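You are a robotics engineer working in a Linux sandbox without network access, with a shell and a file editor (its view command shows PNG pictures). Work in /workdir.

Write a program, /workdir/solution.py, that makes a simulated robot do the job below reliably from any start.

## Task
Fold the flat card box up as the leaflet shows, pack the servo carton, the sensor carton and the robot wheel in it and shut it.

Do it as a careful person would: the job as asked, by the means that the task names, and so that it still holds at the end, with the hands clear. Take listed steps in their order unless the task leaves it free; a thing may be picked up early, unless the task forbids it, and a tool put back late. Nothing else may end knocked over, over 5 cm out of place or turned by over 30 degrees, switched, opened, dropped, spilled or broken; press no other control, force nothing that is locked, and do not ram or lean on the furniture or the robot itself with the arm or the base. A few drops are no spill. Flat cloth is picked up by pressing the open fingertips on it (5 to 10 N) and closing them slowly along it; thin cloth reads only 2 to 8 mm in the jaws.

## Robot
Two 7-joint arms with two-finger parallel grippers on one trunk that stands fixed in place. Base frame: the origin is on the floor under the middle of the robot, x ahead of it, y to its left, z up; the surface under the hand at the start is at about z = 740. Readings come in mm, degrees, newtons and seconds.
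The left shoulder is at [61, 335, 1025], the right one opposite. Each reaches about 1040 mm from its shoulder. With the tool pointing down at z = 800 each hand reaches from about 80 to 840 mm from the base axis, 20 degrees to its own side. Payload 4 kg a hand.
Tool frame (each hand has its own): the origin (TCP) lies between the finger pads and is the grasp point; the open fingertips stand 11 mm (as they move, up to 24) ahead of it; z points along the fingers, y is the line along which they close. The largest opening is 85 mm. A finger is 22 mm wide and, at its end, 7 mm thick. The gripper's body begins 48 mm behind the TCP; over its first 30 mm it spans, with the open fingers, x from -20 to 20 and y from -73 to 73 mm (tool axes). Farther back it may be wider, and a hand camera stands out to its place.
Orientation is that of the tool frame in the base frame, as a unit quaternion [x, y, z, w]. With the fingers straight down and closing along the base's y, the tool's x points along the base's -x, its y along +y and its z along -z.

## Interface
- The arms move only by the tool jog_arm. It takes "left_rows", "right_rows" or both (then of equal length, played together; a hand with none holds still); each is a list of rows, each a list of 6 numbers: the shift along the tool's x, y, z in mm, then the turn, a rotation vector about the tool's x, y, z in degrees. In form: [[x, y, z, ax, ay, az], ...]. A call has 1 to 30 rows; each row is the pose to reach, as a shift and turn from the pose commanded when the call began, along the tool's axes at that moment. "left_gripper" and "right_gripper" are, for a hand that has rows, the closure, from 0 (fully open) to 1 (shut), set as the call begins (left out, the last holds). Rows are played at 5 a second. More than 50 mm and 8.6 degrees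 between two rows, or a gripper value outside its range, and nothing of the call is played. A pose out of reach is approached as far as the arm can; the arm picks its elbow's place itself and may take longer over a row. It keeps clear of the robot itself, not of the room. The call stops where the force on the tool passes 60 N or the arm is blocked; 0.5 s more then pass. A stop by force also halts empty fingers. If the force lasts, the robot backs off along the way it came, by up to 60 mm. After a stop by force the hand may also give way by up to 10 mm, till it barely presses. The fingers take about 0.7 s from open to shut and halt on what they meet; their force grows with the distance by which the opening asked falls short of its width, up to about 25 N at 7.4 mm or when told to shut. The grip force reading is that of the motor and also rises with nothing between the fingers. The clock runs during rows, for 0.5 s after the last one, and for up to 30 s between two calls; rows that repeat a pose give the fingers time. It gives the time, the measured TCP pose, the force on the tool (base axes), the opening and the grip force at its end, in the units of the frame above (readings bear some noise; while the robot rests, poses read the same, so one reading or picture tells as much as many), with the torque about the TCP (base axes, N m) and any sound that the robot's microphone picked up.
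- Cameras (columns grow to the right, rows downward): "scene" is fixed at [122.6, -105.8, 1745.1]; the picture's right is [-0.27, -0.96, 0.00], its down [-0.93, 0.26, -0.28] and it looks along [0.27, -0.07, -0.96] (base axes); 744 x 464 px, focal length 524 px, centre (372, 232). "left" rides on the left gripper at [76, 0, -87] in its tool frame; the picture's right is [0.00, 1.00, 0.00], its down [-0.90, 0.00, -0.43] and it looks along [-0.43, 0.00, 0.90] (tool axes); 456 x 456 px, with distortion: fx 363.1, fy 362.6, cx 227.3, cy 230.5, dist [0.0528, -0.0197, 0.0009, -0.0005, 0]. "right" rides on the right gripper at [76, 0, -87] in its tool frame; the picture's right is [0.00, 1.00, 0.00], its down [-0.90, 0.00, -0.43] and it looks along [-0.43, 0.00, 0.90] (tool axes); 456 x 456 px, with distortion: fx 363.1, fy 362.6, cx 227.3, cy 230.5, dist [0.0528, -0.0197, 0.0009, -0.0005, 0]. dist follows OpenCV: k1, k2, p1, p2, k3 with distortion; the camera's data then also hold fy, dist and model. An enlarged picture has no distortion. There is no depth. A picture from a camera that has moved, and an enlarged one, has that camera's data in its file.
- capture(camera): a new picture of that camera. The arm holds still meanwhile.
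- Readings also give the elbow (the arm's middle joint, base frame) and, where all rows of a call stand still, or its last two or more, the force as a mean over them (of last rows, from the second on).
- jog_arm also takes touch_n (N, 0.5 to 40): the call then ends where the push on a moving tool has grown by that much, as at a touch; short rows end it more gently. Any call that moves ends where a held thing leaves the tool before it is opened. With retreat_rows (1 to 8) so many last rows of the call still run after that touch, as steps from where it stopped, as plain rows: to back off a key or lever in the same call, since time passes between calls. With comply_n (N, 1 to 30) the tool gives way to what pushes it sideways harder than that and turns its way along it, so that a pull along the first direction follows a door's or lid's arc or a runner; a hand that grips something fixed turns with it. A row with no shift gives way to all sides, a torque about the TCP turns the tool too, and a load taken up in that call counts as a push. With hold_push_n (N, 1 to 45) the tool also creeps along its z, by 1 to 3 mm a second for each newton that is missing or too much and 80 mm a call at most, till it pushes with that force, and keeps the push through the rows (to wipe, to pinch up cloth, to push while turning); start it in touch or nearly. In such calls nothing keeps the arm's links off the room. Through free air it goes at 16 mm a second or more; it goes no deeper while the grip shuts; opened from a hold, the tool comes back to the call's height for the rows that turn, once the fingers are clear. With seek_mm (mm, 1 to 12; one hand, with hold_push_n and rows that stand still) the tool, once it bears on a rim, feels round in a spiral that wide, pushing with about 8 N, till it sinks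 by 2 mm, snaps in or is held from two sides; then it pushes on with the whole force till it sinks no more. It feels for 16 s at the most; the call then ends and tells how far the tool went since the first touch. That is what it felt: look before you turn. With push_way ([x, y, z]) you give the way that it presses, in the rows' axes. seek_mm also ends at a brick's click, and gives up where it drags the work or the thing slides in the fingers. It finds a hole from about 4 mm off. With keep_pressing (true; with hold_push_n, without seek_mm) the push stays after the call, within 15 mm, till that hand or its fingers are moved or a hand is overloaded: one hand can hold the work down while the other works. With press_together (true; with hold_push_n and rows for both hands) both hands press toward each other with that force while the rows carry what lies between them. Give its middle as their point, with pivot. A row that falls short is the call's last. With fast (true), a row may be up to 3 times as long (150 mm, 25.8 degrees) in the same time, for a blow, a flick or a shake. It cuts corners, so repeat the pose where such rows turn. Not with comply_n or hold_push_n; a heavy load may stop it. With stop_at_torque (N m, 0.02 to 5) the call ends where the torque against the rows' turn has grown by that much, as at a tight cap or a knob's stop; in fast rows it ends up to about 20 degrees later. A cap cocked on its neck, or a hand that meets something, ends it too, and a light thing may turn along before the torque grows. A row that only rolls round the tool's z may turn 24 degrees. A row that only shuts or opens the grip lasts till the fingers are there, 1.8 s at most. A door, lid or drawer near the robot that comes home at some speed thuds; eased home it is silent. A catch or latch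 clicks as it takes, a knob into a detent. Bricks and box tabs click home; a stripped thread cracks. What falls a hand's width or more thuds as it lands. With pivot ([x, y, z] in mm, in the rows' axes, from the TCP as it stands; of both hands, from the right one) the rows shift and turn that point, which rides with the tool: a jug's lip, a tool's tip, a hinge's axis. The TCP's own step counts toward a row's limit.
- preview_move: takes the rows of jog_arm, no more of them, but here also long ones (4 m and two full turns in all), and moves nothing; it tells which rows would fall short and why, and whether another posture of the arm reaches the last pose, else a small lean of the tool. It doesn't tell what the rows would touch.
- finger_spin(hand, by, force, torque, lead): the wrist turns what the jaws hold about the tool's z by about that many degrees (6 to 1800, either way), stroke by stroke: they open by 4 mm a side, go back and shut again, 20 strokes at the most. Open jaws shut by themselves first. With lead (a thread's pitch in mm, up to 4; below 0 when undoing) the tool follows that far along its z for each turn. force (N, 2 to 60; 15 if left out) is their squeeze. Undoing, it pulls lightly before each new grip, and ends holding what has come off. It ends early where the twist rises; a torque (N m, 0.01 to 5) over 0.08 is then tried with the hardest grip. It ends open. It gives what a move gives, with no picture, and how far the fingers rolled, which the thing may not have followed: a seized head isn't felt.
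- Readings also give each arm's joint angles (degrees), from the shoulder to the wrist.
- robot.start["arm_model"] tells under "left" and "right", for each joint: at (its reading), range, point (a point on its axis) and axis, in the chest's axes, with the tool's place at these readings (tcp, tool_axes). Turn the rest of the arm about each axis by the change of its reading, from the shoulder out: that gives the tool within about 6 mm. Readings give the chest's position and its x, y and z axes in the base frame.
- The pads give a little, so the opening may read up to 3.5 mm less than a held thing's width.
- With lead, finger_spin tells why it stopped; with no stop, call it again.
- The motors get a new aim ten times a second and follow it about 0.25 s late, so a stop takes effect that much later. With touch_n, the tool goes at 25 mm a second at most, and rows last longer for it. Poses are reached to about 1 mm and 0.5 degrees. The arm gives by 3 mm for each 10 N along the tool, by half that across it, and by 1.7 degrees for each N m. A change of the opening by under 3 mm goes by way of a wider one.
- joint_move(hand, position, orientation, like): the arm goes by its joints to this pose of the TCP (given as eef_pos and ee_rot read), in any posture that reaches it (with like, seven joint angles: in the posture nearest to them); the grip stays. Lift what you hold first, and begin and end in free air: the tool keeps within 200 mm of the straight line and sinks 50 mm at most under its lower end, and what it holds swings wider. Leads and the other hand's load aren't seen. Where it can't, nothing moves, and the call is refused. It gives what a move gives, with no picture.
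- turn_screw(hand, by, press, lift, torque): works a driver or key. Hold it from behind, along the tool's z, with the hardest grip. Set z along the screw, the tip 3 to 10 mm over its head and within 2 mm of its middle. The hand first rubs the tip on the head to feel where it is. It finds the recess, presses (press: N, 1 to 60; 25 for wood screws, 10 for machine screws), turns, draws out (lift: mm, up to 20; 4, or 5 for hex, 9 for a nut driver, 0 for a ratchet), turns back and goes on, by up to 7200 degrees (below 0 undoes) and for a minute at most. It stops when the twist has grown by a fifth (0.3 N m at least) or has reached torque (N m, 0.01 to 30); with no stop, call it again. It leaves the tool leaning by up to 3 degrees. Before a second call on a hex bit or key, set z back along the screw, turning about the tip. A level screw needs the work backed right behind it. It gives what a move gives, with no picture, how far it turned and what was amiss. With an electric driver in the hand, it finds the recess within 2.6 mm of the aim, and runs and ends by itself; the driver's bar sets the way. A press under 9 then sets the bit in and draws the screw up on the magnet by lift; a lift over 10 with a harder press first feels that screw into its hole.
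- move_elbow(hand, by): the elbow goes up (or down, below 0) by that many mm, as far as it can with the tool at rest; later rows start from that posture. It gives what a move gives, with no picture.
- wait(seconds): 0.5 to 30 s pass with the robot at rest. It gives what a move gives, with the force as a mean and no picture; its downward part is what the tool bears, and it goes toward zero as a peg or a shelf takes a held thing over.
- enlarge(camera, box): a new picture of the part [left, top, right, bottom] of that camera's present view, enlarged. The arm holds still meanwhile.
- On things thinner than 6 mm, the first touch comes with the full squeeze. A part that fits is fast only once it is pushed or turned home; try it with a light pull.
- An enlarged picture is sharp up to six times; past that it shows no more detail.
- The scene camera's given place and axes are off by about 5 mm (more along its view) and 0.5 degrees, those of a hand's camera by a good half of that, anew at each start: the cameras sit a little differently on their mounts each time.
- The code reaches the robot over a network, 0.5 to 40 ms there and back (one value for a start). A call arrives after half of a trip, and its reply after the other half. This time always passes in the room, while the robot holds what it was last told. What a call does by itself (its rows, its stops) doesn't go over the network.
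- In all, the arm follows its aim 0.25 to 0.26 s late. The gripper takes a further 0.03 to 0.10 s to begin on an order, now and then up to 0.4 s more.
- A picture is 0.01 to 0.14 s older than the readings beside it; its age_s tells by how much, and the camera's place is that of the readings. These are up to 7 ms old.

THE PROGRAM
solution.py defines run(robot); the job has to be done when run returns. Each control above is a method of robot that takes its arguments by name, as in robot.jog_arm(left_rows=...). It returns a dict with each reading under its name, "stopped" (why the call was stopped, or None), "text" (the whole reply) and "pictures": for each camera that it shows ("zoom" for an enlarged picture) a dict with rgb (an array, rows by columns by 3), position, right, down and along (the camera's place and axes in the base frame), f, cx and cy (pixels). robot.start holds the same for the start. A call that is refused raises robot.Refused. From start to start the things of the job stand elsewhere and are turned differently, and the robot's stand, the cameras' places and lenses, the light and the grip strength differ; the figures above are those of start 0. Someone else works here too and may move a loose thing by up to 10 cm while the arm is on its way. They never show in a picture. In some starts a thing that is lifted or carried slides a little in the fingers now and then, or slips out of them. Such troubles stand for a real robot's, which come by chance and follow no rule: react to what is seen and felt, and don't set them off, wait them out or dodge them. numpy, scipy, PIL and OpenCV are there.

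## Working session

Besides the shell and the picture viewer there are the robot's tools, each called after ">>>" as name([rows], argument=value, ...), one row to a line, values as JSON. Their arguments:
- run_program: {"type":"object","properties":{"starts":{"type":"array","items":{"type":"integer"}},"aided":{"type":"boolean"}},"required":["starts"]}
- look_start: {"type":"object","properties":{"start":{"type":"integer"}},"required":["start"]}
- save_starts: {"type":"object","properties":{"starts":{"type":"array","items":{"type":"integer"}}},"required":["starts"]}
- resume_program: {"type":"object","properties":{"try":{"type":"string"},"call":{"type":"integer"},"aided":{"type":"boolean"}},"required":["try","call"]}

Start 0 reads:
time: 0.0
left_eef_pos: [537.9, 76.9, 1005.5]
left_ee_rot: [0.0, 1.0, 0.0, 0.0]
left_ft_force: [-0.2, -0.2, 0.1]
left_ft_torque: [-0.01, -0.03, 0.03]
left_gripper_width: 84.9
left_gripper_force: 0.1
left_joint angles: [14.2, 36.1, -26.3, 66.9, 15.4, 80.3, 141.4]
left_elbow: [298.8, 275.4, 1367.8]
right_eef_pos: [517.1, -537.6, 979.6]
right_ee_rot: [0.0, 1.0, 0.0, 0.0]
right_ft_force: [-0.6, 0.3, 0.0]
right_ft_torque: [0.0, 0.0, -0.01]
right_gripper_width: 85.2
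right_gripper_force: 0.1
right_joint angles: [-3.3, 31.6, 35.5, 81.0, -18.5, 73.3, -140.0]
right_elbow: [282.6, -349.4, 1378.9]
chest position: [-0.3, -0.0, 1024.6]
chest axes: [[1.0, 0.0, 0.0], [0.0, 1.0, 0.0], [0.0, 0.0, 1.0]]
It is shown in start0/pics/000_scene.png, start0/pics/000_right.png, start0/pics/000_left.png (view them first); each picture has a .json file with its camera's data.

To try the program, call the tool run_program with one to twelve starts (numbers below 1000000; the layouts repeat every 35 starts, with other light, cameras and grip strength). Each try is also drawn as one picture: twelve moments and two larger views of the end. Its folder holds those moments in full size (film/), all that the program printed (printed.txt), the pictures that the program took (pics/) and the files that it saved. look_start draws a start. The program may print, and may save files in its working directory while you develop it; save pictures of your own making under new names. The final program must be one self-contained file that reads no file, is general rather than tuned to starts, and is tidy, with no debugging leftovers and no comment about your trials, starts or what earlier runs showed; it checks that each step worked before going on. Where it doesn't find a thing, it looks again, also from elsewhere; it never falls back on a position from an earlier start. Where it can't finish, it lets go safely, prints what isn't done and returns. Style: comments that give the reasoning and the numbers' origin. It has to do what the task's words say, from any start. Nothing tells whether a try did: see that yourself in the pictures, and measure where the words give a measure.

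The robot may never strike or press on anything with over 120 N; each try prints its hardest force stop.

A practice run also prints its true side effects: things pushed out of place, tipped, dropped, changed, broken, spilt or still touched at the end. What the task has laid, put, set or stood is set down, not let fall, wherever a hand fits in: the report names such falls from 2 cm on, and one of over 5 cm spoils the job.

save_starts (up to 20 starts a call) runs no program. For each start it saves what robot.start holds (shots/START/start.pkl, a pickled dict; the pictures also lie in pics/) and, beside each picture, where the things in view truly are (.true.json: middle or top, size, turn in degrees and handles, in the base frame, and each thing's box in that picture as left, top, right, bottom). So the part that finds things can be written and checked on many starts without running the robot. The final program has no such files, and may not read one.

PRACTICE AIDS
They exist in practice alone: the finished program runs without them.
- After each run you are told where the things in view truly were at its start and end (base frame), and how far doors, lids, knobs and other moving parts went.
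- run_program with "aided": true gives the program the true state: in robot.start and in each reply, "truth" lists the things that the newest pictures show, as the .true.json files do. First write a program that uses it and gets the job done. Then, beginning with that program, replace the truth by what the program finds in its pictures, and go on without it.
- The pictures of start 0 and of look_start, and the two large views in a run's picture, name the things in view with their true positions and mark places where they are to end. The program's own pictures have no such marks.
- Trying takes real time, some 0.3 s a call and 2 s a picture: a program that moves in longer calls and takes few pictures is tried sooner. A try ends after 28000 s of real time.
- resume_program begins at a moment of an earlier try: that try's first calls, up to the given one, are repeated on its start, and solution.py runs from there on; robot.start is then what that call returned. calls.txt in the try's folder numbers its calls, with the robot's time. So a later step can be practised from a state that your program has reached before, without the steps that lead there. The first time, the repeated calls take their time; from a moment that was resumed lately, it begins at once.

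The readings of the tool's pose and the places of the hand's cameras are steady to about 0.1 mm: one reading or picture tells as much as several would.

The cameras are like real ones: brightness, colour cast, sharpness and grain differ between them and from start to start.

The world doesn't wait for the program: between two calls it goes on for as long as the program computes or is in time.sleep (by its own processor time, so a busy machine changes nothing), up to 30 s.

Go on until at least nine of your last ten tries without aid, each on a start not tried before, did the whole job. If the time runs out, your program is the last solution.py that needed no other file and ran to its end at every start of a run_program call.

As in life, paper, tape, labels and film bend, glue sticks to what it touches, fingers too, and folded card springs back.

```bash
cd /workdir; ls -laR . | head -50; for f in start0/pics/*.json; do echo $f; cat $f; echo; done; nproc; free -g; python3 -V
```

```text
.:
total 16
drwxr-xr-x  4 agent agent 4096 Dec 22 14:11 .
drwxr-xr-x 22 root  root  4096 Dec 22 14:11 ..
drwxr-xr-x  2 agent agent 4096 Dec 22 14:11 pics
drwxr-xr-x  3 agent agent 4096 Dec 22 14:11 start0

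./pics:
total 8
drwxr-xr-x 2 agent agent 4096 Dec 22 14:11 .
drwxr-xr-x 4 agent agent 4096 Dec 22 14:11 ..

./start0:
total 12
drwxr-xr-x 3 agent agent 4096 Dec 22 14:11 .
drwxr-xr-x 4 agent agent 4096 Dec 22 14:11 ..
drwxr-xr-x 2 agent agent 4096 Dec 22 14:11 pics

./start0/pics:
total 920
drwxr-xr-x 2 agent agent   4096 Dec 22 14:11 .
drwxr-xr-x 3 agent agent   4096 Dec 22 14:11 ..
-rw-r--r-- 1 agent agent    273 Jan  1  1970 000_left.json
-rw-r--r-- 1 agent agent 219209 Jan  1  1970 000_left.png
-rw-r--r-- 1 agent agent    275 Jan  1  1970 000_right.json
-rw-r--r-- 1 agent agent 239031 Jan  1  1970 000_right.png
-rw-r--r-- 1 agent agent    198 Jan  1  1970 000_scene.json
-rw-r--r-- 1 agent agent 455025 Jan  1  1970 000_scene.png
start0/pics/000_left.json
{"position": [462.1, 76.3, 1093.3], "right": [-0.0001, 1.0, -0.0009], "down": [0.9031, 0.0005, 0.4294], "along": [0.4294, -0.0008, -0.9031], "f": 363.1, "cx": 227.3, "cy": 230.5, "fy": 362.6, "dist": [0.0528, -0.0197, 0.0009, -0.0005, 0], "model": "radial", "age_s": 0.081}
start0/pics/000_right.json
{"position": [440.7, -537.6, 1066.1], "right": [-0.0004, 1.0, -0.0009], "down": [0.9029, 0.0007, 0.4298], "along": [0.4298, -0.0007, -0.9029], "f": 363.1, "cx": 227.3, "cy": 230.5, "fy": 362.6, "dist": [0.0528, -0.0197, 0.0009, -0.0005, 0], "model": "radial", "age_s": 0.095}
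start0/pics/000_scene.json
{"position": [122.6, -105.8, 1745.1], "right": [-0.2689, -0.9632, 0.0], "down": [-0.9259, 0.2585, -0.2756], "along": [0.2655, -0.0741, -0.9613], "f": 524.3, "cx": 372.0, "cy": 232.0, "age_s": 0.076}
2
               total        used        free      shared  buff/cache   available
Mem:               3           0           3           0           0           3
Swap:              0           0           0
Python 3.13.15
```

View /workdir/start0/pics/000_scene.png

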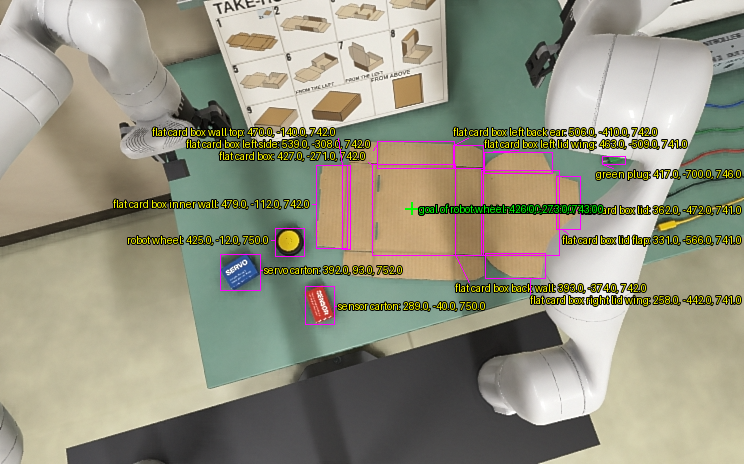

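View /workdir/start0/pics/000_right.png

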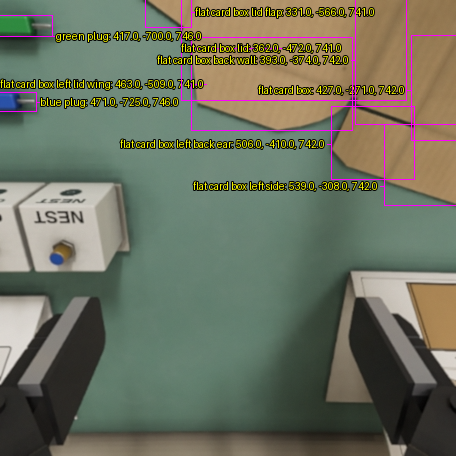

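View /workdir/start0/pics/000_left.png

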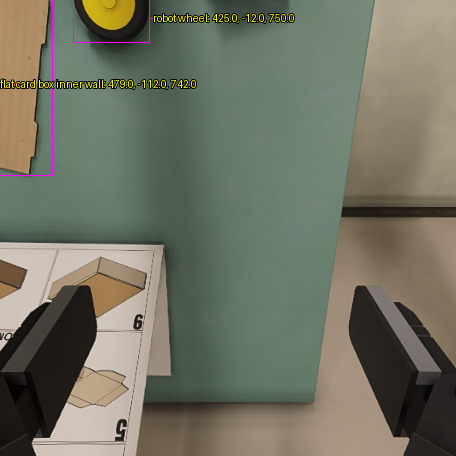

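>>> save_starts(starts=[0,1,2,3,4,5,6,7,8,9,10,11,12,13,14,15,16,17,18,19])

```text
shots/0: start.pkl, pics/000_scene.true.json, pics/000_right.true.json, pics/000_left.true.json
shots/1: start.pkl, pics/000_scene.true.json, pics/000_right.true.json, pics/000_left.true.json
shots/2: start.pkl, pics/000_scene.true.json, pics/000_right.true.json, pics/000_left.true.json
shots/3: start.pkl, pics/000_scene.true.json, pics/000_right.true.json, pics/000_left.true.json
shots/4: start.pkl, pics/000_scene.true.json, pics/000_right.true.json, pics/000_left.true.json
shots/5: start.pkl, pics/000_scene.true.json, pics/000_right.true.json, pics/000_left.true.json
shots/6: start.pkl, pics/000_scene.true.json, pics/000_right.true.json, pics/000_left.true.json
shots/7: start.pkl, pics/000_scene.true.json, pics/000_right.true.json, pics/000_left.true.json
shots/8: start.pkl, pics/000_scene.true.json, pics/000_right.true.json, pics/000_left.true.json
shots/9: start.pkl, pics/000_scene.true.json, pics/000_right.true.json, pics/000_left.true.json
shots/10: start.pkl, pics/000_scene.true.json, pics/000_right.true.json, pics/000_left.true.json
shots/11: start.pkl, pics/000_scene.true.json, pics/000_right.true.json, pics/000_left.true.json
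shots/12: start.pkl, pics/000_scene.true.json, pics/000_right.true.json, pics/000_left.true.json
shots/13: start.pkl, pics/000_scene.true.json, pics/000_right.true.json, pics/000_left.true.json
shots/14: start.pkl, pics/000_scene.true.json, pics/000_right.true.json, pics/000_left.true.json
shots/15: start.pkl, pics/000_scene.true.json, pics/000_right.true.json, pics/000_left.true.json
shots/16: start.pkl, pics/000_scene.true.json, pics/000_right.true.json, pics/000_left.true.json
shots/17: start.pkl, pics/000_scene.true.json, pics/000_right.true.json, pics/000_left.true.json
shots/18: start.pkl, pics/000_scene.true.json, pics/000_right.true.json, pics/000_left.true.json
shots/19: start.pkl, pics/000_scene.true.json, pics/000_right.true.json, pics/000_left.true.json
```

>>> save_starts(starts=[20,21,22,23,24,25,26,27,28,29,30,31,32,33,34])

```text
shots/20: start.pkl, pics/000_scene.true.json, pics/000_right.true.json, pics/000_left.true.json
shots/21: start.pkl, pics/000_scene.true.json, pics/000_right.true.json, pics/000_left.true.json
shots/22: start.pkl, pics/000_scene.true.json, pics/000_right.true.json, pics/000_left.true.json
shots/23: start.pkl, pics/000_scene.true.json, pics/000_right.true.json, pics/000_left.true.json
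shots/24: start.pkl, pics/000_scene.true.json, pics/000_right.true.json, pics/000_left.true.json
shots/25: start.pkl, pics/000_scene.true.json, pics/000_right.true.json, pics/000_left.true.json
shots/26: start.pkl, pics/000_scene.true.json, pics/000_right.true.json, pics/000_left.true.json
shots/27: start.pkl, pics/000_scene.true.json, pics/000_right.true.json, pics/000_left.true.json
shots/28: start.pkl, pics/000_scene.true.json, pics/000_right.true.json, pics/000_left.true.json
shots/29: start.pkl, pics/000_scene.true.json, pics/000_right.true.json, pics/000_left.true.json
shots/30: start.pkl, pics/000_scene.true.json, pics/000_right.true.json, pics/000_left.true.json
shots/31: start.pkl, pics/000_scene.true.json, pics/000_right.true.json, pics/000_left.true.json
shots/32: start.pkl, pics/000_scene.true.json, pics/000_right.true.json, pics/000_left.true.json
shots/33: start.pkl, pics/000_scene.true.json, pics/000_right.true.json, pics/000_left.true.json
shots/34: start.pkl, pics/000_scene.true.json, pics/000_right.true.json, pics/000_left.true.json
```

```bash
cd /workdir; ls shots/0 shots/0/pics; cat shots/0/pics/000_scene.true.json; python3 -c "
import pickle
s=pickle.load(open('shots/0/start.pkl','rb'))
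for k,v in s.items():
    if k=='pictures': 
        for c,p in v.items(): print(c,{a:(b if a!='rgb' else b.shape) for a,b in p.items()})
    else: print(k,repr(v))
"
```

```text
shots/0:
pics
start.pkl

shots/0/pics:
000_left.json
000_left.png
000_left.true.json
000_right.json
000_right.png
000_right.true.json
000_scene.json
000_scene.png
000_scene.true.json
{"time_s": 0.0, "things": [{"name": "flat card box", "centre": [427.0, -271.0, 742.0], "size": [183.0, 163.0, 3.0], "yaw": 162.0, "tilt": 0, "foot_top_z": [740.0, 743.0], "box": [372, 164, 455, 255]}, {"name": "servo carton", "centre": [392.0, 93.0, 752.0], "size": [58.0, 44.0, 24.0], "yaw": -72.0, "tilt": 0, "foot_top_z": [740.0, 764.0], "box": [220, 254, 260, 290]}, {"name": "flat card box inside", "top": [426.0, -273.0, 743.0], "size": [156.0, 126.0], "yaw": 162.0}, {"name": "sensor carton", "centre": [289.0, -40.0, 750.0], "size": [62.0, 36.0, 20.0], "yaw": -175.0, "tilt": 0, "foot_top_z": [740.0, 760.0], "box": [305, 286, 334, 324]}, {"name": "robot wheel", "centre": [425.0, -12.0, 750.0], "size": [55.0, 55.0, 20.0], "yaw": 20.0, "tilt": 0, "foot_top_z": [740.0, 760.0], "box": [275, 228, 304, 256]}, {"name": "flat card box left lid wing", "centre": [463.0, -509.0, 741.0], "handles": [[475.0, -526.0, 741.0]], "moves": "turns", "axis": [-0.31, -0.95, 0.0], "pivot": [444.0, -499.0, 741.0], "now": -0.0, "shut_open": [90.0, 0.0], "box": [484, 152, 552, 173]}, {"name": "flat card box left back ear", "centre": [506.0, -410.0, 742.0], "handles": [[489.0, -429.0, 742.0]], "moves": "turns", "axis": [-0.95, 0.31, 0.0], "pivot": [516.0, -383.0, 742.0], "now": -0.0, "shut_open": [90.0, 0.0], "box": [453, 145, 483, 168]}, {"name": "flat card box lid", "centre": [362.0, -472.0, 741.0], "moves": "turns", "axis": [-0.95, 0.31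, 0.0], "pivot": [385.0, -399.0, 741.0], "now": 0.1, "shut_open": [90.0, 0.0], "box": [481, 170, 559, 255]}, {"name": "green plug", "centre": [417.0, -700.0, 746.0], "size": [13.0, 13.0, 58.0], "yaw": -90.0, "tilt": 90, "foot_top_z": [740.0, 753.0], "box": [602, 156, 625, 164]}, {"name": "blue plug", "centre": [471.0, -725.0, 746.0], "size": [13.0, 13.0, 58.0], "yaw": -90.0, "tilt": 90, "foot_top_z": [740.0, 753.0]}, {"name": "flat card box lid flap", "centre": [331.0, -566.0, 741.0], "handles": [[326.0, -580.0, 741.0]], "moves": "turns", "axis": [-0.95, 0.31, 0.0], "pivot": [338.0, -545.0, 742.0], "now": -0.0, "shut_open": [90.0, 0.0], "box": [556, 176, 580, 229]}, {"name": "flat card box back wall", "centre": [393.0, -374.0, 742.0], "moves": "turns", "axis": [-0.95, 0.31, 0.0], "pivot": [402.0, -349.0, 742.0], "now": -0.1, "shut_open": [90.0, 0.0], "box": [455, 168, 483, 255]}, {"name": "flat card box inner wall", "centre": [479.0, -112.0, 742.0], "handles": [[484.0, -95.0, 742.0]], "moves": "turns", "axis": [0.95, -0.31, 0.0], "pivot": [471.0, -137.0, 742.0], "now": 0.0, "shut_open": [90.0, 0.0], "box": [316, 165, 347, 248]}, {"name": "flat card box left side", "centre": [539.0, -308.0, 742.0], "moves": "turns", "axis": [-0.31, -0.95, 0.0], "pivot": [514.0, -300.0, 742.0], "now": -0.0, "shut_open": [90.0, 0.0], "box": [377, 141, 454, 168]}, {"name": "flat card box wall top", "centre": [470.0, -140.0, 742.0], "moves": "turns", "axis": [0.95, -0.31, 0.0], "pivot": [469.0, -143.0, 742.0], "now": -0.0, "shut_open": [90.0, 0.0], "box": [342, 165, 350, 249]}, {"name": "flat card box right lid wing", "centre": [258.0, -442.0, 741.0], "handles": [[239.0, -449.0, 741.0]], "moves": "turns", "axis": [0.31, 0.95, 0.0], "pivot": [279.0, -445.0, 741.0], "now": -0.0, "shut_open": [90.0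, 0.0], "box": [485, 253, 545, 278]}]}stopped None
text 'time: 0.0\nleft_eef_pos: [537.9, 76.9, 1005.5]\nleft_ee_rot: [0.0, 1.0, 0.0, 0.0]\nleft_ft_force: [-0.2, -0.2, 0.1]\nleft_ft_torque: [-0.01, -0.03, 0.03]\nleft_gripper_width: 84.9\nleft_gripper_force: 0.1\nleft_joint angles: [14.2, 36.1, -26.3, 66.9, 15.4, 80.3, 141.4]\nleft_elbow: [298.8, 275.4, 1367.8]\nright_eef_pos: [517.1, -537.6, 979.6]\nright_ee_rot: [0.0, 1.0, 0.0, 0.0]\nright_ft_force: [-0.6, 0.3, 0.0]\nright_ft_torque: [0.0, 0.0, -0.01]\nright_gripper_width: 85.2\nright_gripper_force: 0.1\nright_joint angles: [-3.3, 31.6, 35.5, 81.0, -18.5, 73.3, -140.0]\nright_elbow: [282.6, -349.4, 1378.9]\nchest position: [-0.3, -0.0, 1024.6]\nchest axes: [[1.0, 0.0, 0.0], [0.0, 1.0, 0.0], [0.0, 0.0, 1.0]]'
time 0.0
left_eef_pos [537.9, 76.9, 1005.5]
left_ee_rot [0.0, 1.0, 0.0, 0.0]
left_ft_force [-0.2, -0.2, 0.1]
left_ft_torque [-0.01, -0.03, 0.03]
left_gripper_width 84.9
left_gripper_force 0.1
left_joint angles [14.2, 36.1, -26.3, 66.9, 15.4, 80.3, 141.4]
left_elbow [298.8, 275.4, 1367.8]
right_eef_pos [517.1, -537.6, 979.6]
right_ee_rot [0.0, 1.0, 0.0, 0.0]
right_ft_force [-0.6, 0.3, 0.0]
right_ft_torque [0.0, 0.0, -0.01]
right_gripper_width 85.2
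right_gripper_force 0.1
right_joint angles [-3.3, 31.6, 35.5, 81.0, -18.5, 73.3, -140.0]
right_elbow [282.6, -349.4, 1378.9]
chest position [-0.3, -0.0, 1024.6]
chest axes [[1.0, 0.0, 0.0], [0.0, 1.0, 0.0], [0.0, 0.0, 1.0]]
scene {'position': array([ 122.6, -105.8, 1745.1]), 'right': array([-0.2689, -0.9632,  0.    ]), 'down': array([-0.9259,  0.2585, -0.2756]), 'along': array([ 0.2655, -0.0741, -0.9613]), 'f': 524.3, 'cx': 372.0, 'cy': 232.0, 'age_s': 0.076, 'rgb': (464, 744, 3)}
right {'position': array([ 440.7, -537.6, 1066.1]), 'right': array([-4.e-04,  1.e+00, -9.e-04]), 'down': array([9.029e-01, 7.000e-04, 4.298e-01]), 'along': array([ 4.298e-01, -7.000e-04, -9.029e-01]), 'f': 363.1, 'cx': 227.3, 'cy': 230.5, 'fy': 362.6, 'dist': array([ 0.0528, -0.0197,  0.0009, -0.0005,  0.    ]), 'model': 'radial', 'age_s': 0.095, 'rgb': (456, 456, 3)}
left {'position': array([ 462.1,   76.3, 1093.3]), 'right': array([-1.e-04,  1.e+00, -9.e-04]), 'down': array([9.031e-01, 5.000e-04, 4.294e-01]), 'along': array([ 4.294e-01, -8.000e-04, -9.031e-01]), 'f': 363.1, 'cx': 227.3, 'cy': 230.5, 'fy': 362.6, 'dist': array([ 0.0528, -0.0197,  0.0009, -0.0005,  0.    ]), 'model': 'radial', 'age_s': 0.081, 'rgb': (456, 456, 3)}
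arm_model {'left': {'at': [14.2, 36.13, -26.33, 66.86, 15.39, 80.3, 141.36], 'range': [[-175.0, 175.0], [-126.0, 126.0], [-175.0, 175.0], [2.0, 145.0], [-175.0, 175.0], [-117.0, 117.0], [-175.0, 175.0]], 'point': [[60.0, 330.0, -128.4], [61.3, 335.2, 0.0], [183.1, 311.0, 169.9], [299.8, 275.5, 341.5], [456.6, 142.3, 308.0], [538.1, 76.9, 290.2], [538.0, 76.8, 122.7]], 'axis': [[0.0, 0.0, -1.0], [0.2454, 0.9694, 0.0], [0.5716, -0.1447, 0.8077], [0.5672, 0.781, -0.2615], [0.7699, -0.6155, -0.1686], [0.6245, 0.781, 0.0], [0.0, 0.0, -1.0]], 'slides': [False, False, False, False, False, False, False], 'tcp': [538.0, 76.8, -19.3], 'tool_axes': [[-1.0, 0.0, 0.0], [0.0, 1.0, 0.0], [0.0, 0.0, -1.0]]}, 'right': {'at': [-3.25, 31.58, 35.51, 80.96, -18.52, 73.3, -139.95], 'range': [[-175.0, 175.0], [-126.0, 126.0], [-175.0, 175.0], [2.0, 145.0], [-175.0, 175.0], [-117.0, 117.0], [-175.0, 175.0]], 'point': [[60.0, -330.0, -128.4], [59.7, -335.4, 0.0], [169.3, -348.0, 179.2], [282.8, -349.2, 356.5], [439.1, -472.7, 294.7], [516.9, -537.8, 264.3], [517.0, -537.7, 96.9]], 'axis': [[0.0, 0.0, 1.0], [0.0567, 0.9984, 0.0], [-0.5228, 0.0297, -0.8519], [0.5402, 0.7846, -0.3042], [-0.7334, 0.6163, 0.2871], [0.6433, 0.7656, 0.0], [-0.0002, 0.0001, 1.0]], 'slides': [False, False, False, False, False, False, False], 'tcp': [517.0, -537.7, -45.2], 'tool_axes': [[-1.0, -0.0001, -0.0002], [-0.0001, 1.0, -0.0001], [0.0002, -0.0001, -1.0]]}}
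```

```bash
cd /workdir; mkdir -p w; python3 -c "
from PIL import Image
for g in range(3):
    W=Image.new('RGB',(744*3,464*4))
    for i in range(12):
        n=g*12+i
        if n>34: break
        W.paste(Image.open(f'shots/{n}/pics/000_scene.png'),((i%3)*744,(i//3)*464))
    W.save(f'w/sheet{g}.png')
"
```

```text
(no output)
```

View /workdir/w/sheet0.png

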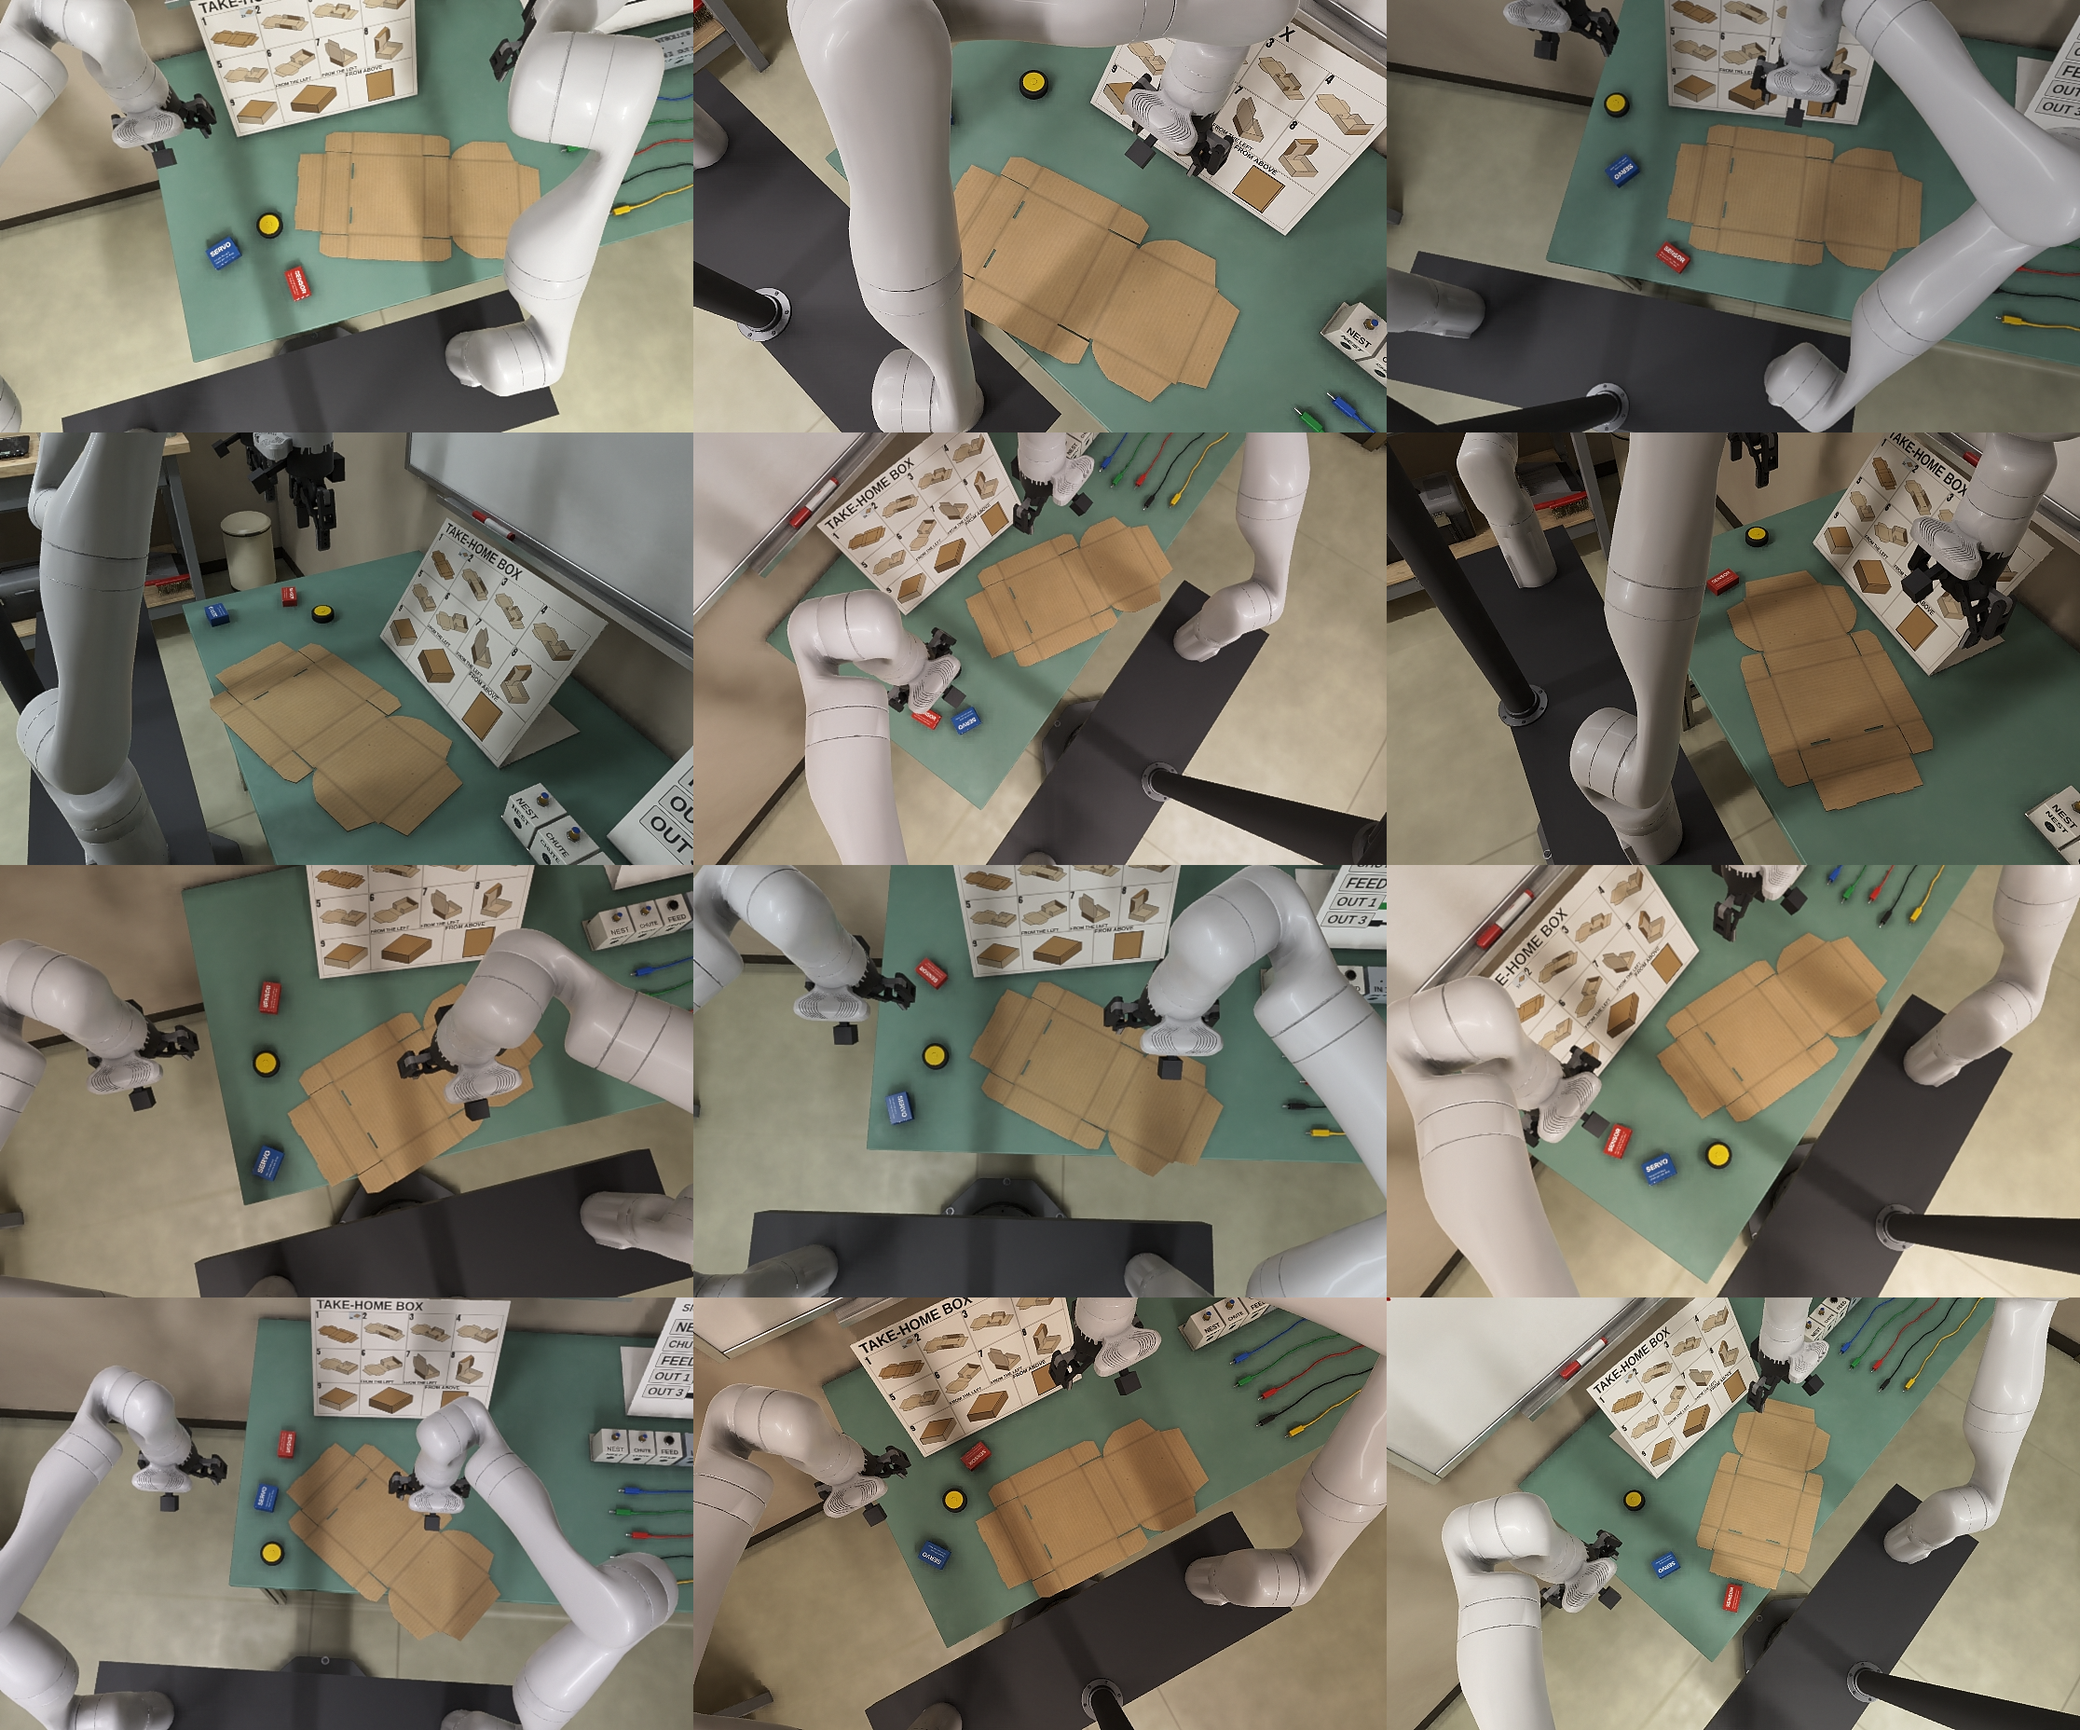

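```bash
cd /workdir; python3 -c "
import json,pickle
for n in range(35):
    t=json.load(open(f'shots/{n}/pics/000_scene.true.json'))['things']
    d={x['name']:x for x in t}
    s=pickle.load(open(f'shots/{n}/start.pkl','rb'))
    b=d.get('flat card box')
    print(n,b['centre'],b['size'],b['yaw'],d['flat card box inside']['size'] if 'flat card box inside' in d else None,[ (k[:6],d[k]['centre'],d[k]['yaw']) if k in d else k for k in ('servo carton','sensor carton','robot wheel')], s['scene']['position'])
print(set(x['name'] for n in range(35) for x in json.load(open(f'shots/{n}/pics/000_scene.true.json'))['things']))
"
```

```text
Traceback (most recent call last):
  File "<string>", line 8, in <module>
    print(n,b['centre'],b['size'],b['yaw'],d['flat card box inside']['size'] if 'flat card box inside' in d else None,[ (k[:6],d[k]['centre'],d[k]['yaw']) if k in d else k for k in ('servo carton','sensor carton','robot wheel')], s['scene']['position'])
                                                                                                                                                                                                                                      ~^^^^^^^^^
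KeyError: 'scene'
```

```bash
cd /workdir; python3 -c "
import json,pickle
for n in range(35):
    t=json.load(open(f'shots/{n}/pics/000_scene.true.json'))['things']
    d={x['name']:x for x in t}
    s=pickle.load(open(f'shots/{n}/start.pkl','rb'))
    b=d.get('flat card box')
    print(n,b['centre'],b['size'],b['yaw'],[ (d[k]['centre'],d[k]['yaw']) if k in d else k for k in ('servo carton','sensor carton','robot wheel')], s['pictures']['scene']['position'])
print(set(x['name'] for n in range(35) for x in json.load(open(f'shots/{n}/pics/000_scene.true.json'))['things']))
"
```

```text
0 [427.0, -271.0, 742.0] [183.0, 163.0, 3.0] 162.0 [([392.0, 93.0, 752.0], -72.0), ([289.0, -40.0, 750.0], -175.0), ([425.0, -12.0, 750.0], 20.0)] [ 122.6 -105.8 1745.1]
1 [333.0, -264.0, 741.0] [183.0, 163.0, 3.0] -166.0 [([401.0, 63.0, 752.0], -123.0), ([308.0, 53.0, 750.0], 44.0), ([562.0, -28.0, 750.0], -11.0)] [ 120.  -460.4 1719.9]
2 [425.0, -216.0, 741.0] [183.0, 163.0, 3.0] -177.0 [([411.0, 88.0, 752.0], 141.0), ([248.0, -61.0, 750.0], -115.0), ([561.0, 141.0, 750.0], 131.0)] [  59.  -231.5 1788.3]
3 [402.0, -114.0, 742.0] [183.0, 163.0, 3.0] -161.0 [([314.0, 248.0, 752.0], 93.0), ([501.0, 254.0, 750.0], -107.0), ([549.0, 145.0, 750.0], -102.0)] [ 178.8 -805.4 1461.5]
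4 [425.0, -212.0, 742.0] [183.0, 163.0, 3.0] 151.0 [([398.0, 156.0, 752.0], 65.0), ([482.0, 205.0, 750.0], -173.0), ([510.0, 81.0, 750.0], 114.0)] [ 225.1   88.3 1765.3]
5 [447.0, -262.0, 742.0] [183.0, 163.0, 3.0] -14.0 [([321.0, 111.0, 752.0], 34.0), ([409.0, 95.0, 750.0], 11.0), ([548.0, 188.0, 750.0], 25.0)] [  54.7 -610.6 1561.1]
6 [381.0, 18.0, 741.0] [183.0, 163.0, 3.0] -162.0 [([314.0, 284.0, 752.0], -35.0), ([647.0, 209.0, 750.0], -21.0), ([511.0, 247.0, 750.0], 11.0)] [ 244.4  152.8 1782.4]
7 [489.0, -164.0, 741.0] [183.0, 163.0, 3.0] 154.0 [([381.0, 183.0, 752.0], -163.0), ([677.0, 137.0, 750.0], 51.0), ([493.0, 116.0, 750.0], -60.0)] [ 268.4  -97.3 1772.9]
8 [405.0, -168.0, 741.0] [183.0, 163.0, 3.0] 160.0 [([399.0, 176.0, 752.0], -120.0), ([502.0, 178.0, 750.0], -75.0), ([316.0, 85.0, 750.0], -15.0)] [ 234.5  159.9 1713.8]
9 [516.0, -115.0, 742.0] [183.0, 163.0, 3.0] 140.0 [([552.0, 131.0, 752.0], -9.0), ([690.0, 95.0, 750.0], 177.0), ([421.0, 105.0, 750.0], -21.0)] [ 150.   -84.3 2072. ]
10 [328.0, -124.0, 741.0] [183.0, 163.0, 3.0] 179.0 [([391.0, 182.0, 752.0], 35.0), ([552.0, -3.0, 750.0], 104.0), ([482.0, 86.0, 750.0], -23.0)] [ 221.1   -6.9 1730.6]
11 [394.0, -170.0, 741.0] [183.0, 163.0, 3.0] -155.0 [([484.0, 99.0, 752.0], 70.0), ([304.0, 54.0, 750.0], -63.0), ([665.0, 27.0, 750.0], -16.0)] [ 235.9  123.9 1765.2]
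12 [436.0, -72.0, 741.0] [183.0, 163.0, 3.0] -179.0 [([450.0, 217.0, 752.0], 99.0), ([334.0, 239.0, 750.0], -63.0), ([493.0, 301.0, 750.0], -176.0)] [ -351.1 -1186.7  1814.3]
13 [454.0, -193.0, 741.0] [183.0, 163.0, 3.0] 159.0 [([412.0, 142.0, 752.0], 23.0), ([520.0, 80.0, 750.0], 150.0), ([635.0, 12.0, 750.0], -75.0)] [  28.2  406.9 1921.2]
14 [378.0, -155.0, 742.0] [183.0, 163.0, 3.0] -165.0 [([352.0, 195.0, 752.0], 21.0), ([402.0, 100.0, 750.0], -82.0), ([544.0, 116.0, 750.0], -45.0)] [-105.9  350.1 1513.8]
15 [457.0, -47.0, 741.0] [183.0, 163.0, 3.0] -155.0 [([654.0, 74.0, 752.0], -39.0), ([523.0, 106.0, 753.0], 178.0), ([644.0, 184.0, 750.0], -118.0)] [ 293.   278.2 1740.3]
16 [387.0, -158.0, 741.0] [183.0, 163.0, 3.0] -172.0 [([288.0, 90.0, 752.0], -58.0), ([409.0, 116.0, 750.0], -63.0), ([581.0, -8.0, 750.0], -166.0)] [  49.3  -48.  1719.9]
17 [385.0, -188.0, 742.0] [183.0, 163.0, 3.0] 172.0 [([343.0, 168.0, 752.0], -73.0), ([620.0, 65.0, 750.0], -103.0), ([588.0, 156.0, 750.0], -66.0)] [ 189.2 -838.8 1458.7]
18 [410.0, -134.0, 741.0] [183.0, 163.0, 3.0] 160.0 [([530.0, 214.0, 752.0], 101.0), ([571.0, 119.0, 750.0], 69.0), ([398.0, 185.0, 750.0], -99.0)] [ 168.9   31.2 1749.9]
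19 [523.0, -181.0, 742.0] [183.0, 163.0, 3.0] 144.0 [([430.0, 93.0, 752.0], 179.0), ([725.0, 138.0, 750.0], 15.0), ([608.0, 67.0, 750.0], -82.0)] [ 265.    92.9 1722.4]
20 [444.0, -343.0, 742.0] [183.0, 163.0, 3.0] -175.0 [([529.0, 71.0, 752.0], -19.0), ([361.0, 85.0, 750.0], 120.0), ([423.0, -4.0, 750.0], 89.0)] [ 136.6 -247.3 1793.1]
21 [338.0, -15.0, 741.0] [183.0, 163.0, 3.0] -170.0 [([278.0, 245.0, 752.0], 92.0), ([542.0, -19.0, 750.0], -10.0), ([503.0, 182.0, 750.0], -135.0)] [  43.2   91.5 1740.1]
22 [452.0, -126.0, 741.0] [183.0, 163.0, 3.0] 167.0 [([305.0, 106.0, 752.0], 62.0), ([278.0, 208.0, 750.0], 4.0), ([458.0, 138.0, 750.0], 76.0)] [-140.4   11.1 2033.4]
23 [512.0, -260.0, 742.0] [183.0, 163.0, 3.0] 13.0 [([363.0, 131.0, 752.0], 152.0), ([725.0, 58.0, 750.0], 124.0), ([538.0, 114.0, 750.0], -119.0)] [  46.6  -28.8 2061.8]
24 [413.0, -130.0, 742.0] [183.0, 163.0, 3.0] 155.0 [([309.0, 172.0, 752.0], -179.0), ([555.0, 106.0, 750.0], -121.0), ([447.0, 136.0, 750.0], 61.0)] [ 244.   200.6 1736.6]
25 [417.0, -66.0, 742.0] [183.0, 163.0, 3.0] -146.0 [([436.0, 178.0, 752.0], -95.0), ([650.0, 25.0, 750.0], -133.0), ([522.0, 192.0, 750.0], 19.0)] [ 108.6   73.  1744.6]
26 [466.0, -268.0, 742.0] [183.0, 163.0, 3.0] 155.0 [([404.0, 68.0, 752.0], -91.0), ([518.0, -12.0, 750.0], 44.0), ([622.0, 53.0, 750.0], -72.0)] [  73.  -280.5 1726.8]
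27 [430.0, -108.0, 741.0] [183.0, 163.0, 3.0] 178.0 [([646.0, 36.0, 752.0], 117.0), ([341.0, 87.0, 752.0], -117.0), ([406.0, 222.0, 750.0], 90.0)] [ 259.2 -830.2 1415.7]
28 [574.0, -144.0, 742.0] [183.0, 163.0, 3.0] 170.0 [([452.0, 110.0, 752.0], 155.0), ([359.0, -47.0, 750.0], -47.0), ([591.0, 160.0, 750.0], 54.0)] [ 151.4   21.1 1744.1]
29 [409.0, -100.0, 742.0] [183.0, 163.0, 3.0] -161.0 [([605.0, 240.0, 752.0], 20.0), ([465.0, 240.0, 750.0], -114.0), ([542.0, 115.0, 750.0], 25.0)] [ 137.8   35.2 1763.1]
30 [449.0, -192.0, 742.0] [183.0, 163.0, 3.0] 171.0 [([314.0, 69.0, 752.0], 168.0), ([422.0, 186.0, 750.0], 73.0), ([528.0, 65.0, 750.0], -153.0)] [ -33.9   -9.7 2080.2]
31 [428.0, -207.0, 741.0] [183.0, 163.0, 3.0] 158.0 [([488.0, 43.0, 752.0], -13.0), ([292.0, 207.0, 750.0], -163.0), ([487.0, 127.0, 750.0], -173.0)] [ 162.2 -159.1 1774.2]
32 [464.0, -193.0, 741.0] [183.0, 163.0, 3.0] 174.0 [([520.0, 184.0, 752.0], 17.0), ([364.0, 196.0, 750.0], -18.0), ([468.0, 83.0, 750.0], -80.0)] [ 234.1  -27.3 1753.5]
33 [579.0, -106.0, 741.0] [183.0, 163.0, 3.0] -122.0 [([349.0, -13.0, 752.0], -33.0), ([517.0, 64.0, 753.0], -95.0), ([620.0, 176.0, 750.0], -18.0)] [ 657.3 -440.5 1723.2]
34 [484.0, -118.0, 741.0] [183.0, 163.0, 3.0] 172.0 [([387.0, 64.0, 754.0], 84.0), ([622.0, 131.0, 750.0], 95.0), ([596.0, 33.0, 753.0], 44.0)] [ 166.3  306.  2085.6]
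{'green plug', 'flat card box', 'flat card box lid flap', 'flat card box left lid wing', 'robot wheel', 'flat card box lid', 'sensor carton', 'blue plug', 'flat card box right lid wing', 'flat card box left front ear', 'flat card box front wall', 'box leaflet', 'flat card box inside', 'flat card box right back ear', 'flat card box left back ear', 'flat card box left side', 'flat card box wall top', 'marker pen', 'flat card box back wall', 'flat card box right side', 'flat card box inner wall', 'flat card box right front ear', 'servo carton'}
```

```bash
cd /workdir; cat > solution.py <<'E'
import numpy as np
from PIL import Image
def run(robot):
    print(dir(robot))
    r=robot.enlarge(camera="scene", box=[200,0,460,150])
    r=robot.enlarge(camera="scene", box=[310,130,460,290])
    r=robot.enlarge(camera="scene", box=[440,130,590,290])
    print(r['text'])
    print({k:v for k,v in r['pictures']['zoom'].items() if k!='rgb'}, r['pictures']['zoom']['rgb'].shape)
E
```

```text
(no output)
```

>>> run_program(starts=[0], aided=true)

```text
start 0: the program ran to its end; ended at 0 s after 3 calls; force stops 0; side effects: none; picture: runs/003_start0/film.png
truly, at the start (base frame, mm): flat card box middle [427.0, -271.0, 742.0], turned 162.0 degrees; servo carton middle [392.0, 93.0, 752.0], turned -72.0 degrees; flat card box inside top [426.0, -273.0, 743.0], turned 162.0 degrees; sensor carton middle [289.0, -40.0, 750.0], turned -175.0 degrees; robot wheel middle [425.0, -12.0, 750.0], turned 20.0 degrees; flat card box left lid wing middle [463.0, -509.0, 741.0], turned to -0.0 degrees (shut 90.0, open 0.0); flat card box left back ear middle [506.0, -410.0, 742.0], turned to -0.0 degrees (shut 90.0, open 0.0); flat card box lid middle [362.0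, -472.0, 741.0], turned to 0.1 degrees (shut 90.0, open 0.0); green plug middle [417.0, -700.0, 746.0], turned -90.0 degrees; blue plug middle [471.0, -725.0, 746.0], turned -90.0 degrees; flat card box lid flap middle [331.0, -566.0, 741.0], turned to -0.0 degrees (shut 90.0, open 0.0); flat card box back wall middle [393.0, -374.0, 742.0], turned to -0.1 degrees (shut 90.0, open 0.0); flat card box inner wall middle [479.0, -112.0, 742.0], turned to 0.0 degrees (shut 90.0, open 0.0); flat card box left side middle [539.0, -308.0, 742.0], turned to -0.0 degrees (shut 90.0, open 0.0); flat card box wall top middle [470.0, -140.0, 742.0], turned to -0.0 degrees (shut 90.0, open 0.0); flat card box right lid wing middle [258.0, -442.0, 741.0], turned to -0.0 degrees (shut 90.0, open 0.0)
truly, at the end (base frame, mm): flat card box middle [427.0, -271.0, 742.0], turned 162.0 degrees; servo carton middle [392.0, 93.0, 752.0], turned -72.0 degrees; flat card box inside top [426.0, -273.0, 743.0], turned 162.0 degrees; sensor carton middle [289.0, -40.0, 750.0], turned -175.0 degrees; robot wheel middle [425.0, -12.0, 750.0], turned 20.0 degrees; flat card box left lid wing middle [463.0, -509.0, 741.0], turned to -0.0 degrees (shut 90.0, open 0.0); flat card box left back ear middle [506.0, -410.0, 742.0], turned to -0.0 degrees (shut 90.0, open 0.0); flat card box lid middle [362.0, -472.0, 741.0], turned to 0.1 degrees (shut 90.0, open 0.0); green plug middle [417.0, -700.0, 746.0], turned -90.0 degrees; blue plug middle [471.0, -725.0, 746.0], turned -90.0 degrees; flat card box lid flap middle [331.0, -566.0, 741.0], turned to -0.0 degrees (shut 90.0, open 0.0); flat card box back wall middle [393.0, -374.0, 742.0], turned to -0.1 degrees (shut 90.0, open 0.0); flat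 card box inner wall middle [479.0, -112.0, 742.0], turned to 0.0 degrees (shut 90.0, open 0.0); flat card box left side middle [539.0, -308.0, 742.0], turned to -0.0 degrees (shut 90.0, open 0.0); flat card box wall top middle [470.0, -140.0, 742.0], turned to -0.0 degrees (shut 90.0, open 0.0); flat card box right lid wing middle [258.0, -442.0, 741.0], turned to -0.0 degrees (shut 90.0, open 0.0)
truly, parts that move: flat card box left lid wing turns from 90 (shut) to 0 (open) degrees: -0 at the start, -0 to -0 on the way, -0 at the end; flat card box left back ear turns from 90 (shut) to 0 (open) degrees: -0 at the start, -0 to -0 on the way, -0 at the end; flat card box lid turns from 90 (shut) to 0 (open) degrees: 0.1 at the start, 0.1 to 0.1 on the way, 0.1 at the end; flat card box lid flap turns from 90 (shut) to 0 (open) degrees: -0 at the start, -0 to -0 on the way, -0 at the end; flat card box back wall turns from 90 (shut) to 0 (open) degrees: -0.1 at the start, -0.1 to -0.1 on the way, -0.1 at the end; flat card box inner wall turns from 90 (shut) to 0 (open) degrees: 0 at the start, 0 to 0 on the way, 0 at the end; flat card box left side turns from 90 (shut) to 0 (open) degrees: -0 at the start, -0 to -0 on the way, -0 at the end; flat card box wall top turns from 90 (shut) to 0 (open) degrees: -0 at the start, -0 to -0 on the way, -0 at the end
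['Refused', '__class__', '__delattr__', '__dict__', '__dir__', '__doc__', '__eq__', '__firstlineno__', '__format__', '__ge__', '__getattr__', '__getattribute__', '__getstate__', '__gt__', '__hash__', '__init__', '__init_subclass__', '__le__', '__lt__', '__module__', '__ne__', '__new__', '__reduce__', '__reduce_ex__', '__repr__', '__setattr__', '__sizeof__', '__static_attributes__', '__str__', '__subclasshook__', '__weakref__', '_answer', '_n', 'start']
2.90 times; it has an f, cx and cy of its own
{'position': array([ 122.6, -105.8, 1745.1]), 'right': array([-0.2689, -0.9632,  0.    ]), 'down': array([-0.9259,  0.2585, -0.2756]), 'along': array([ 0.2655, -0.0741, -0.9613]), 'f': 1520.5, 'cx': -42.7, 'cy': 295.8, 'age_s': 0.079} (464, 744, 3)
```

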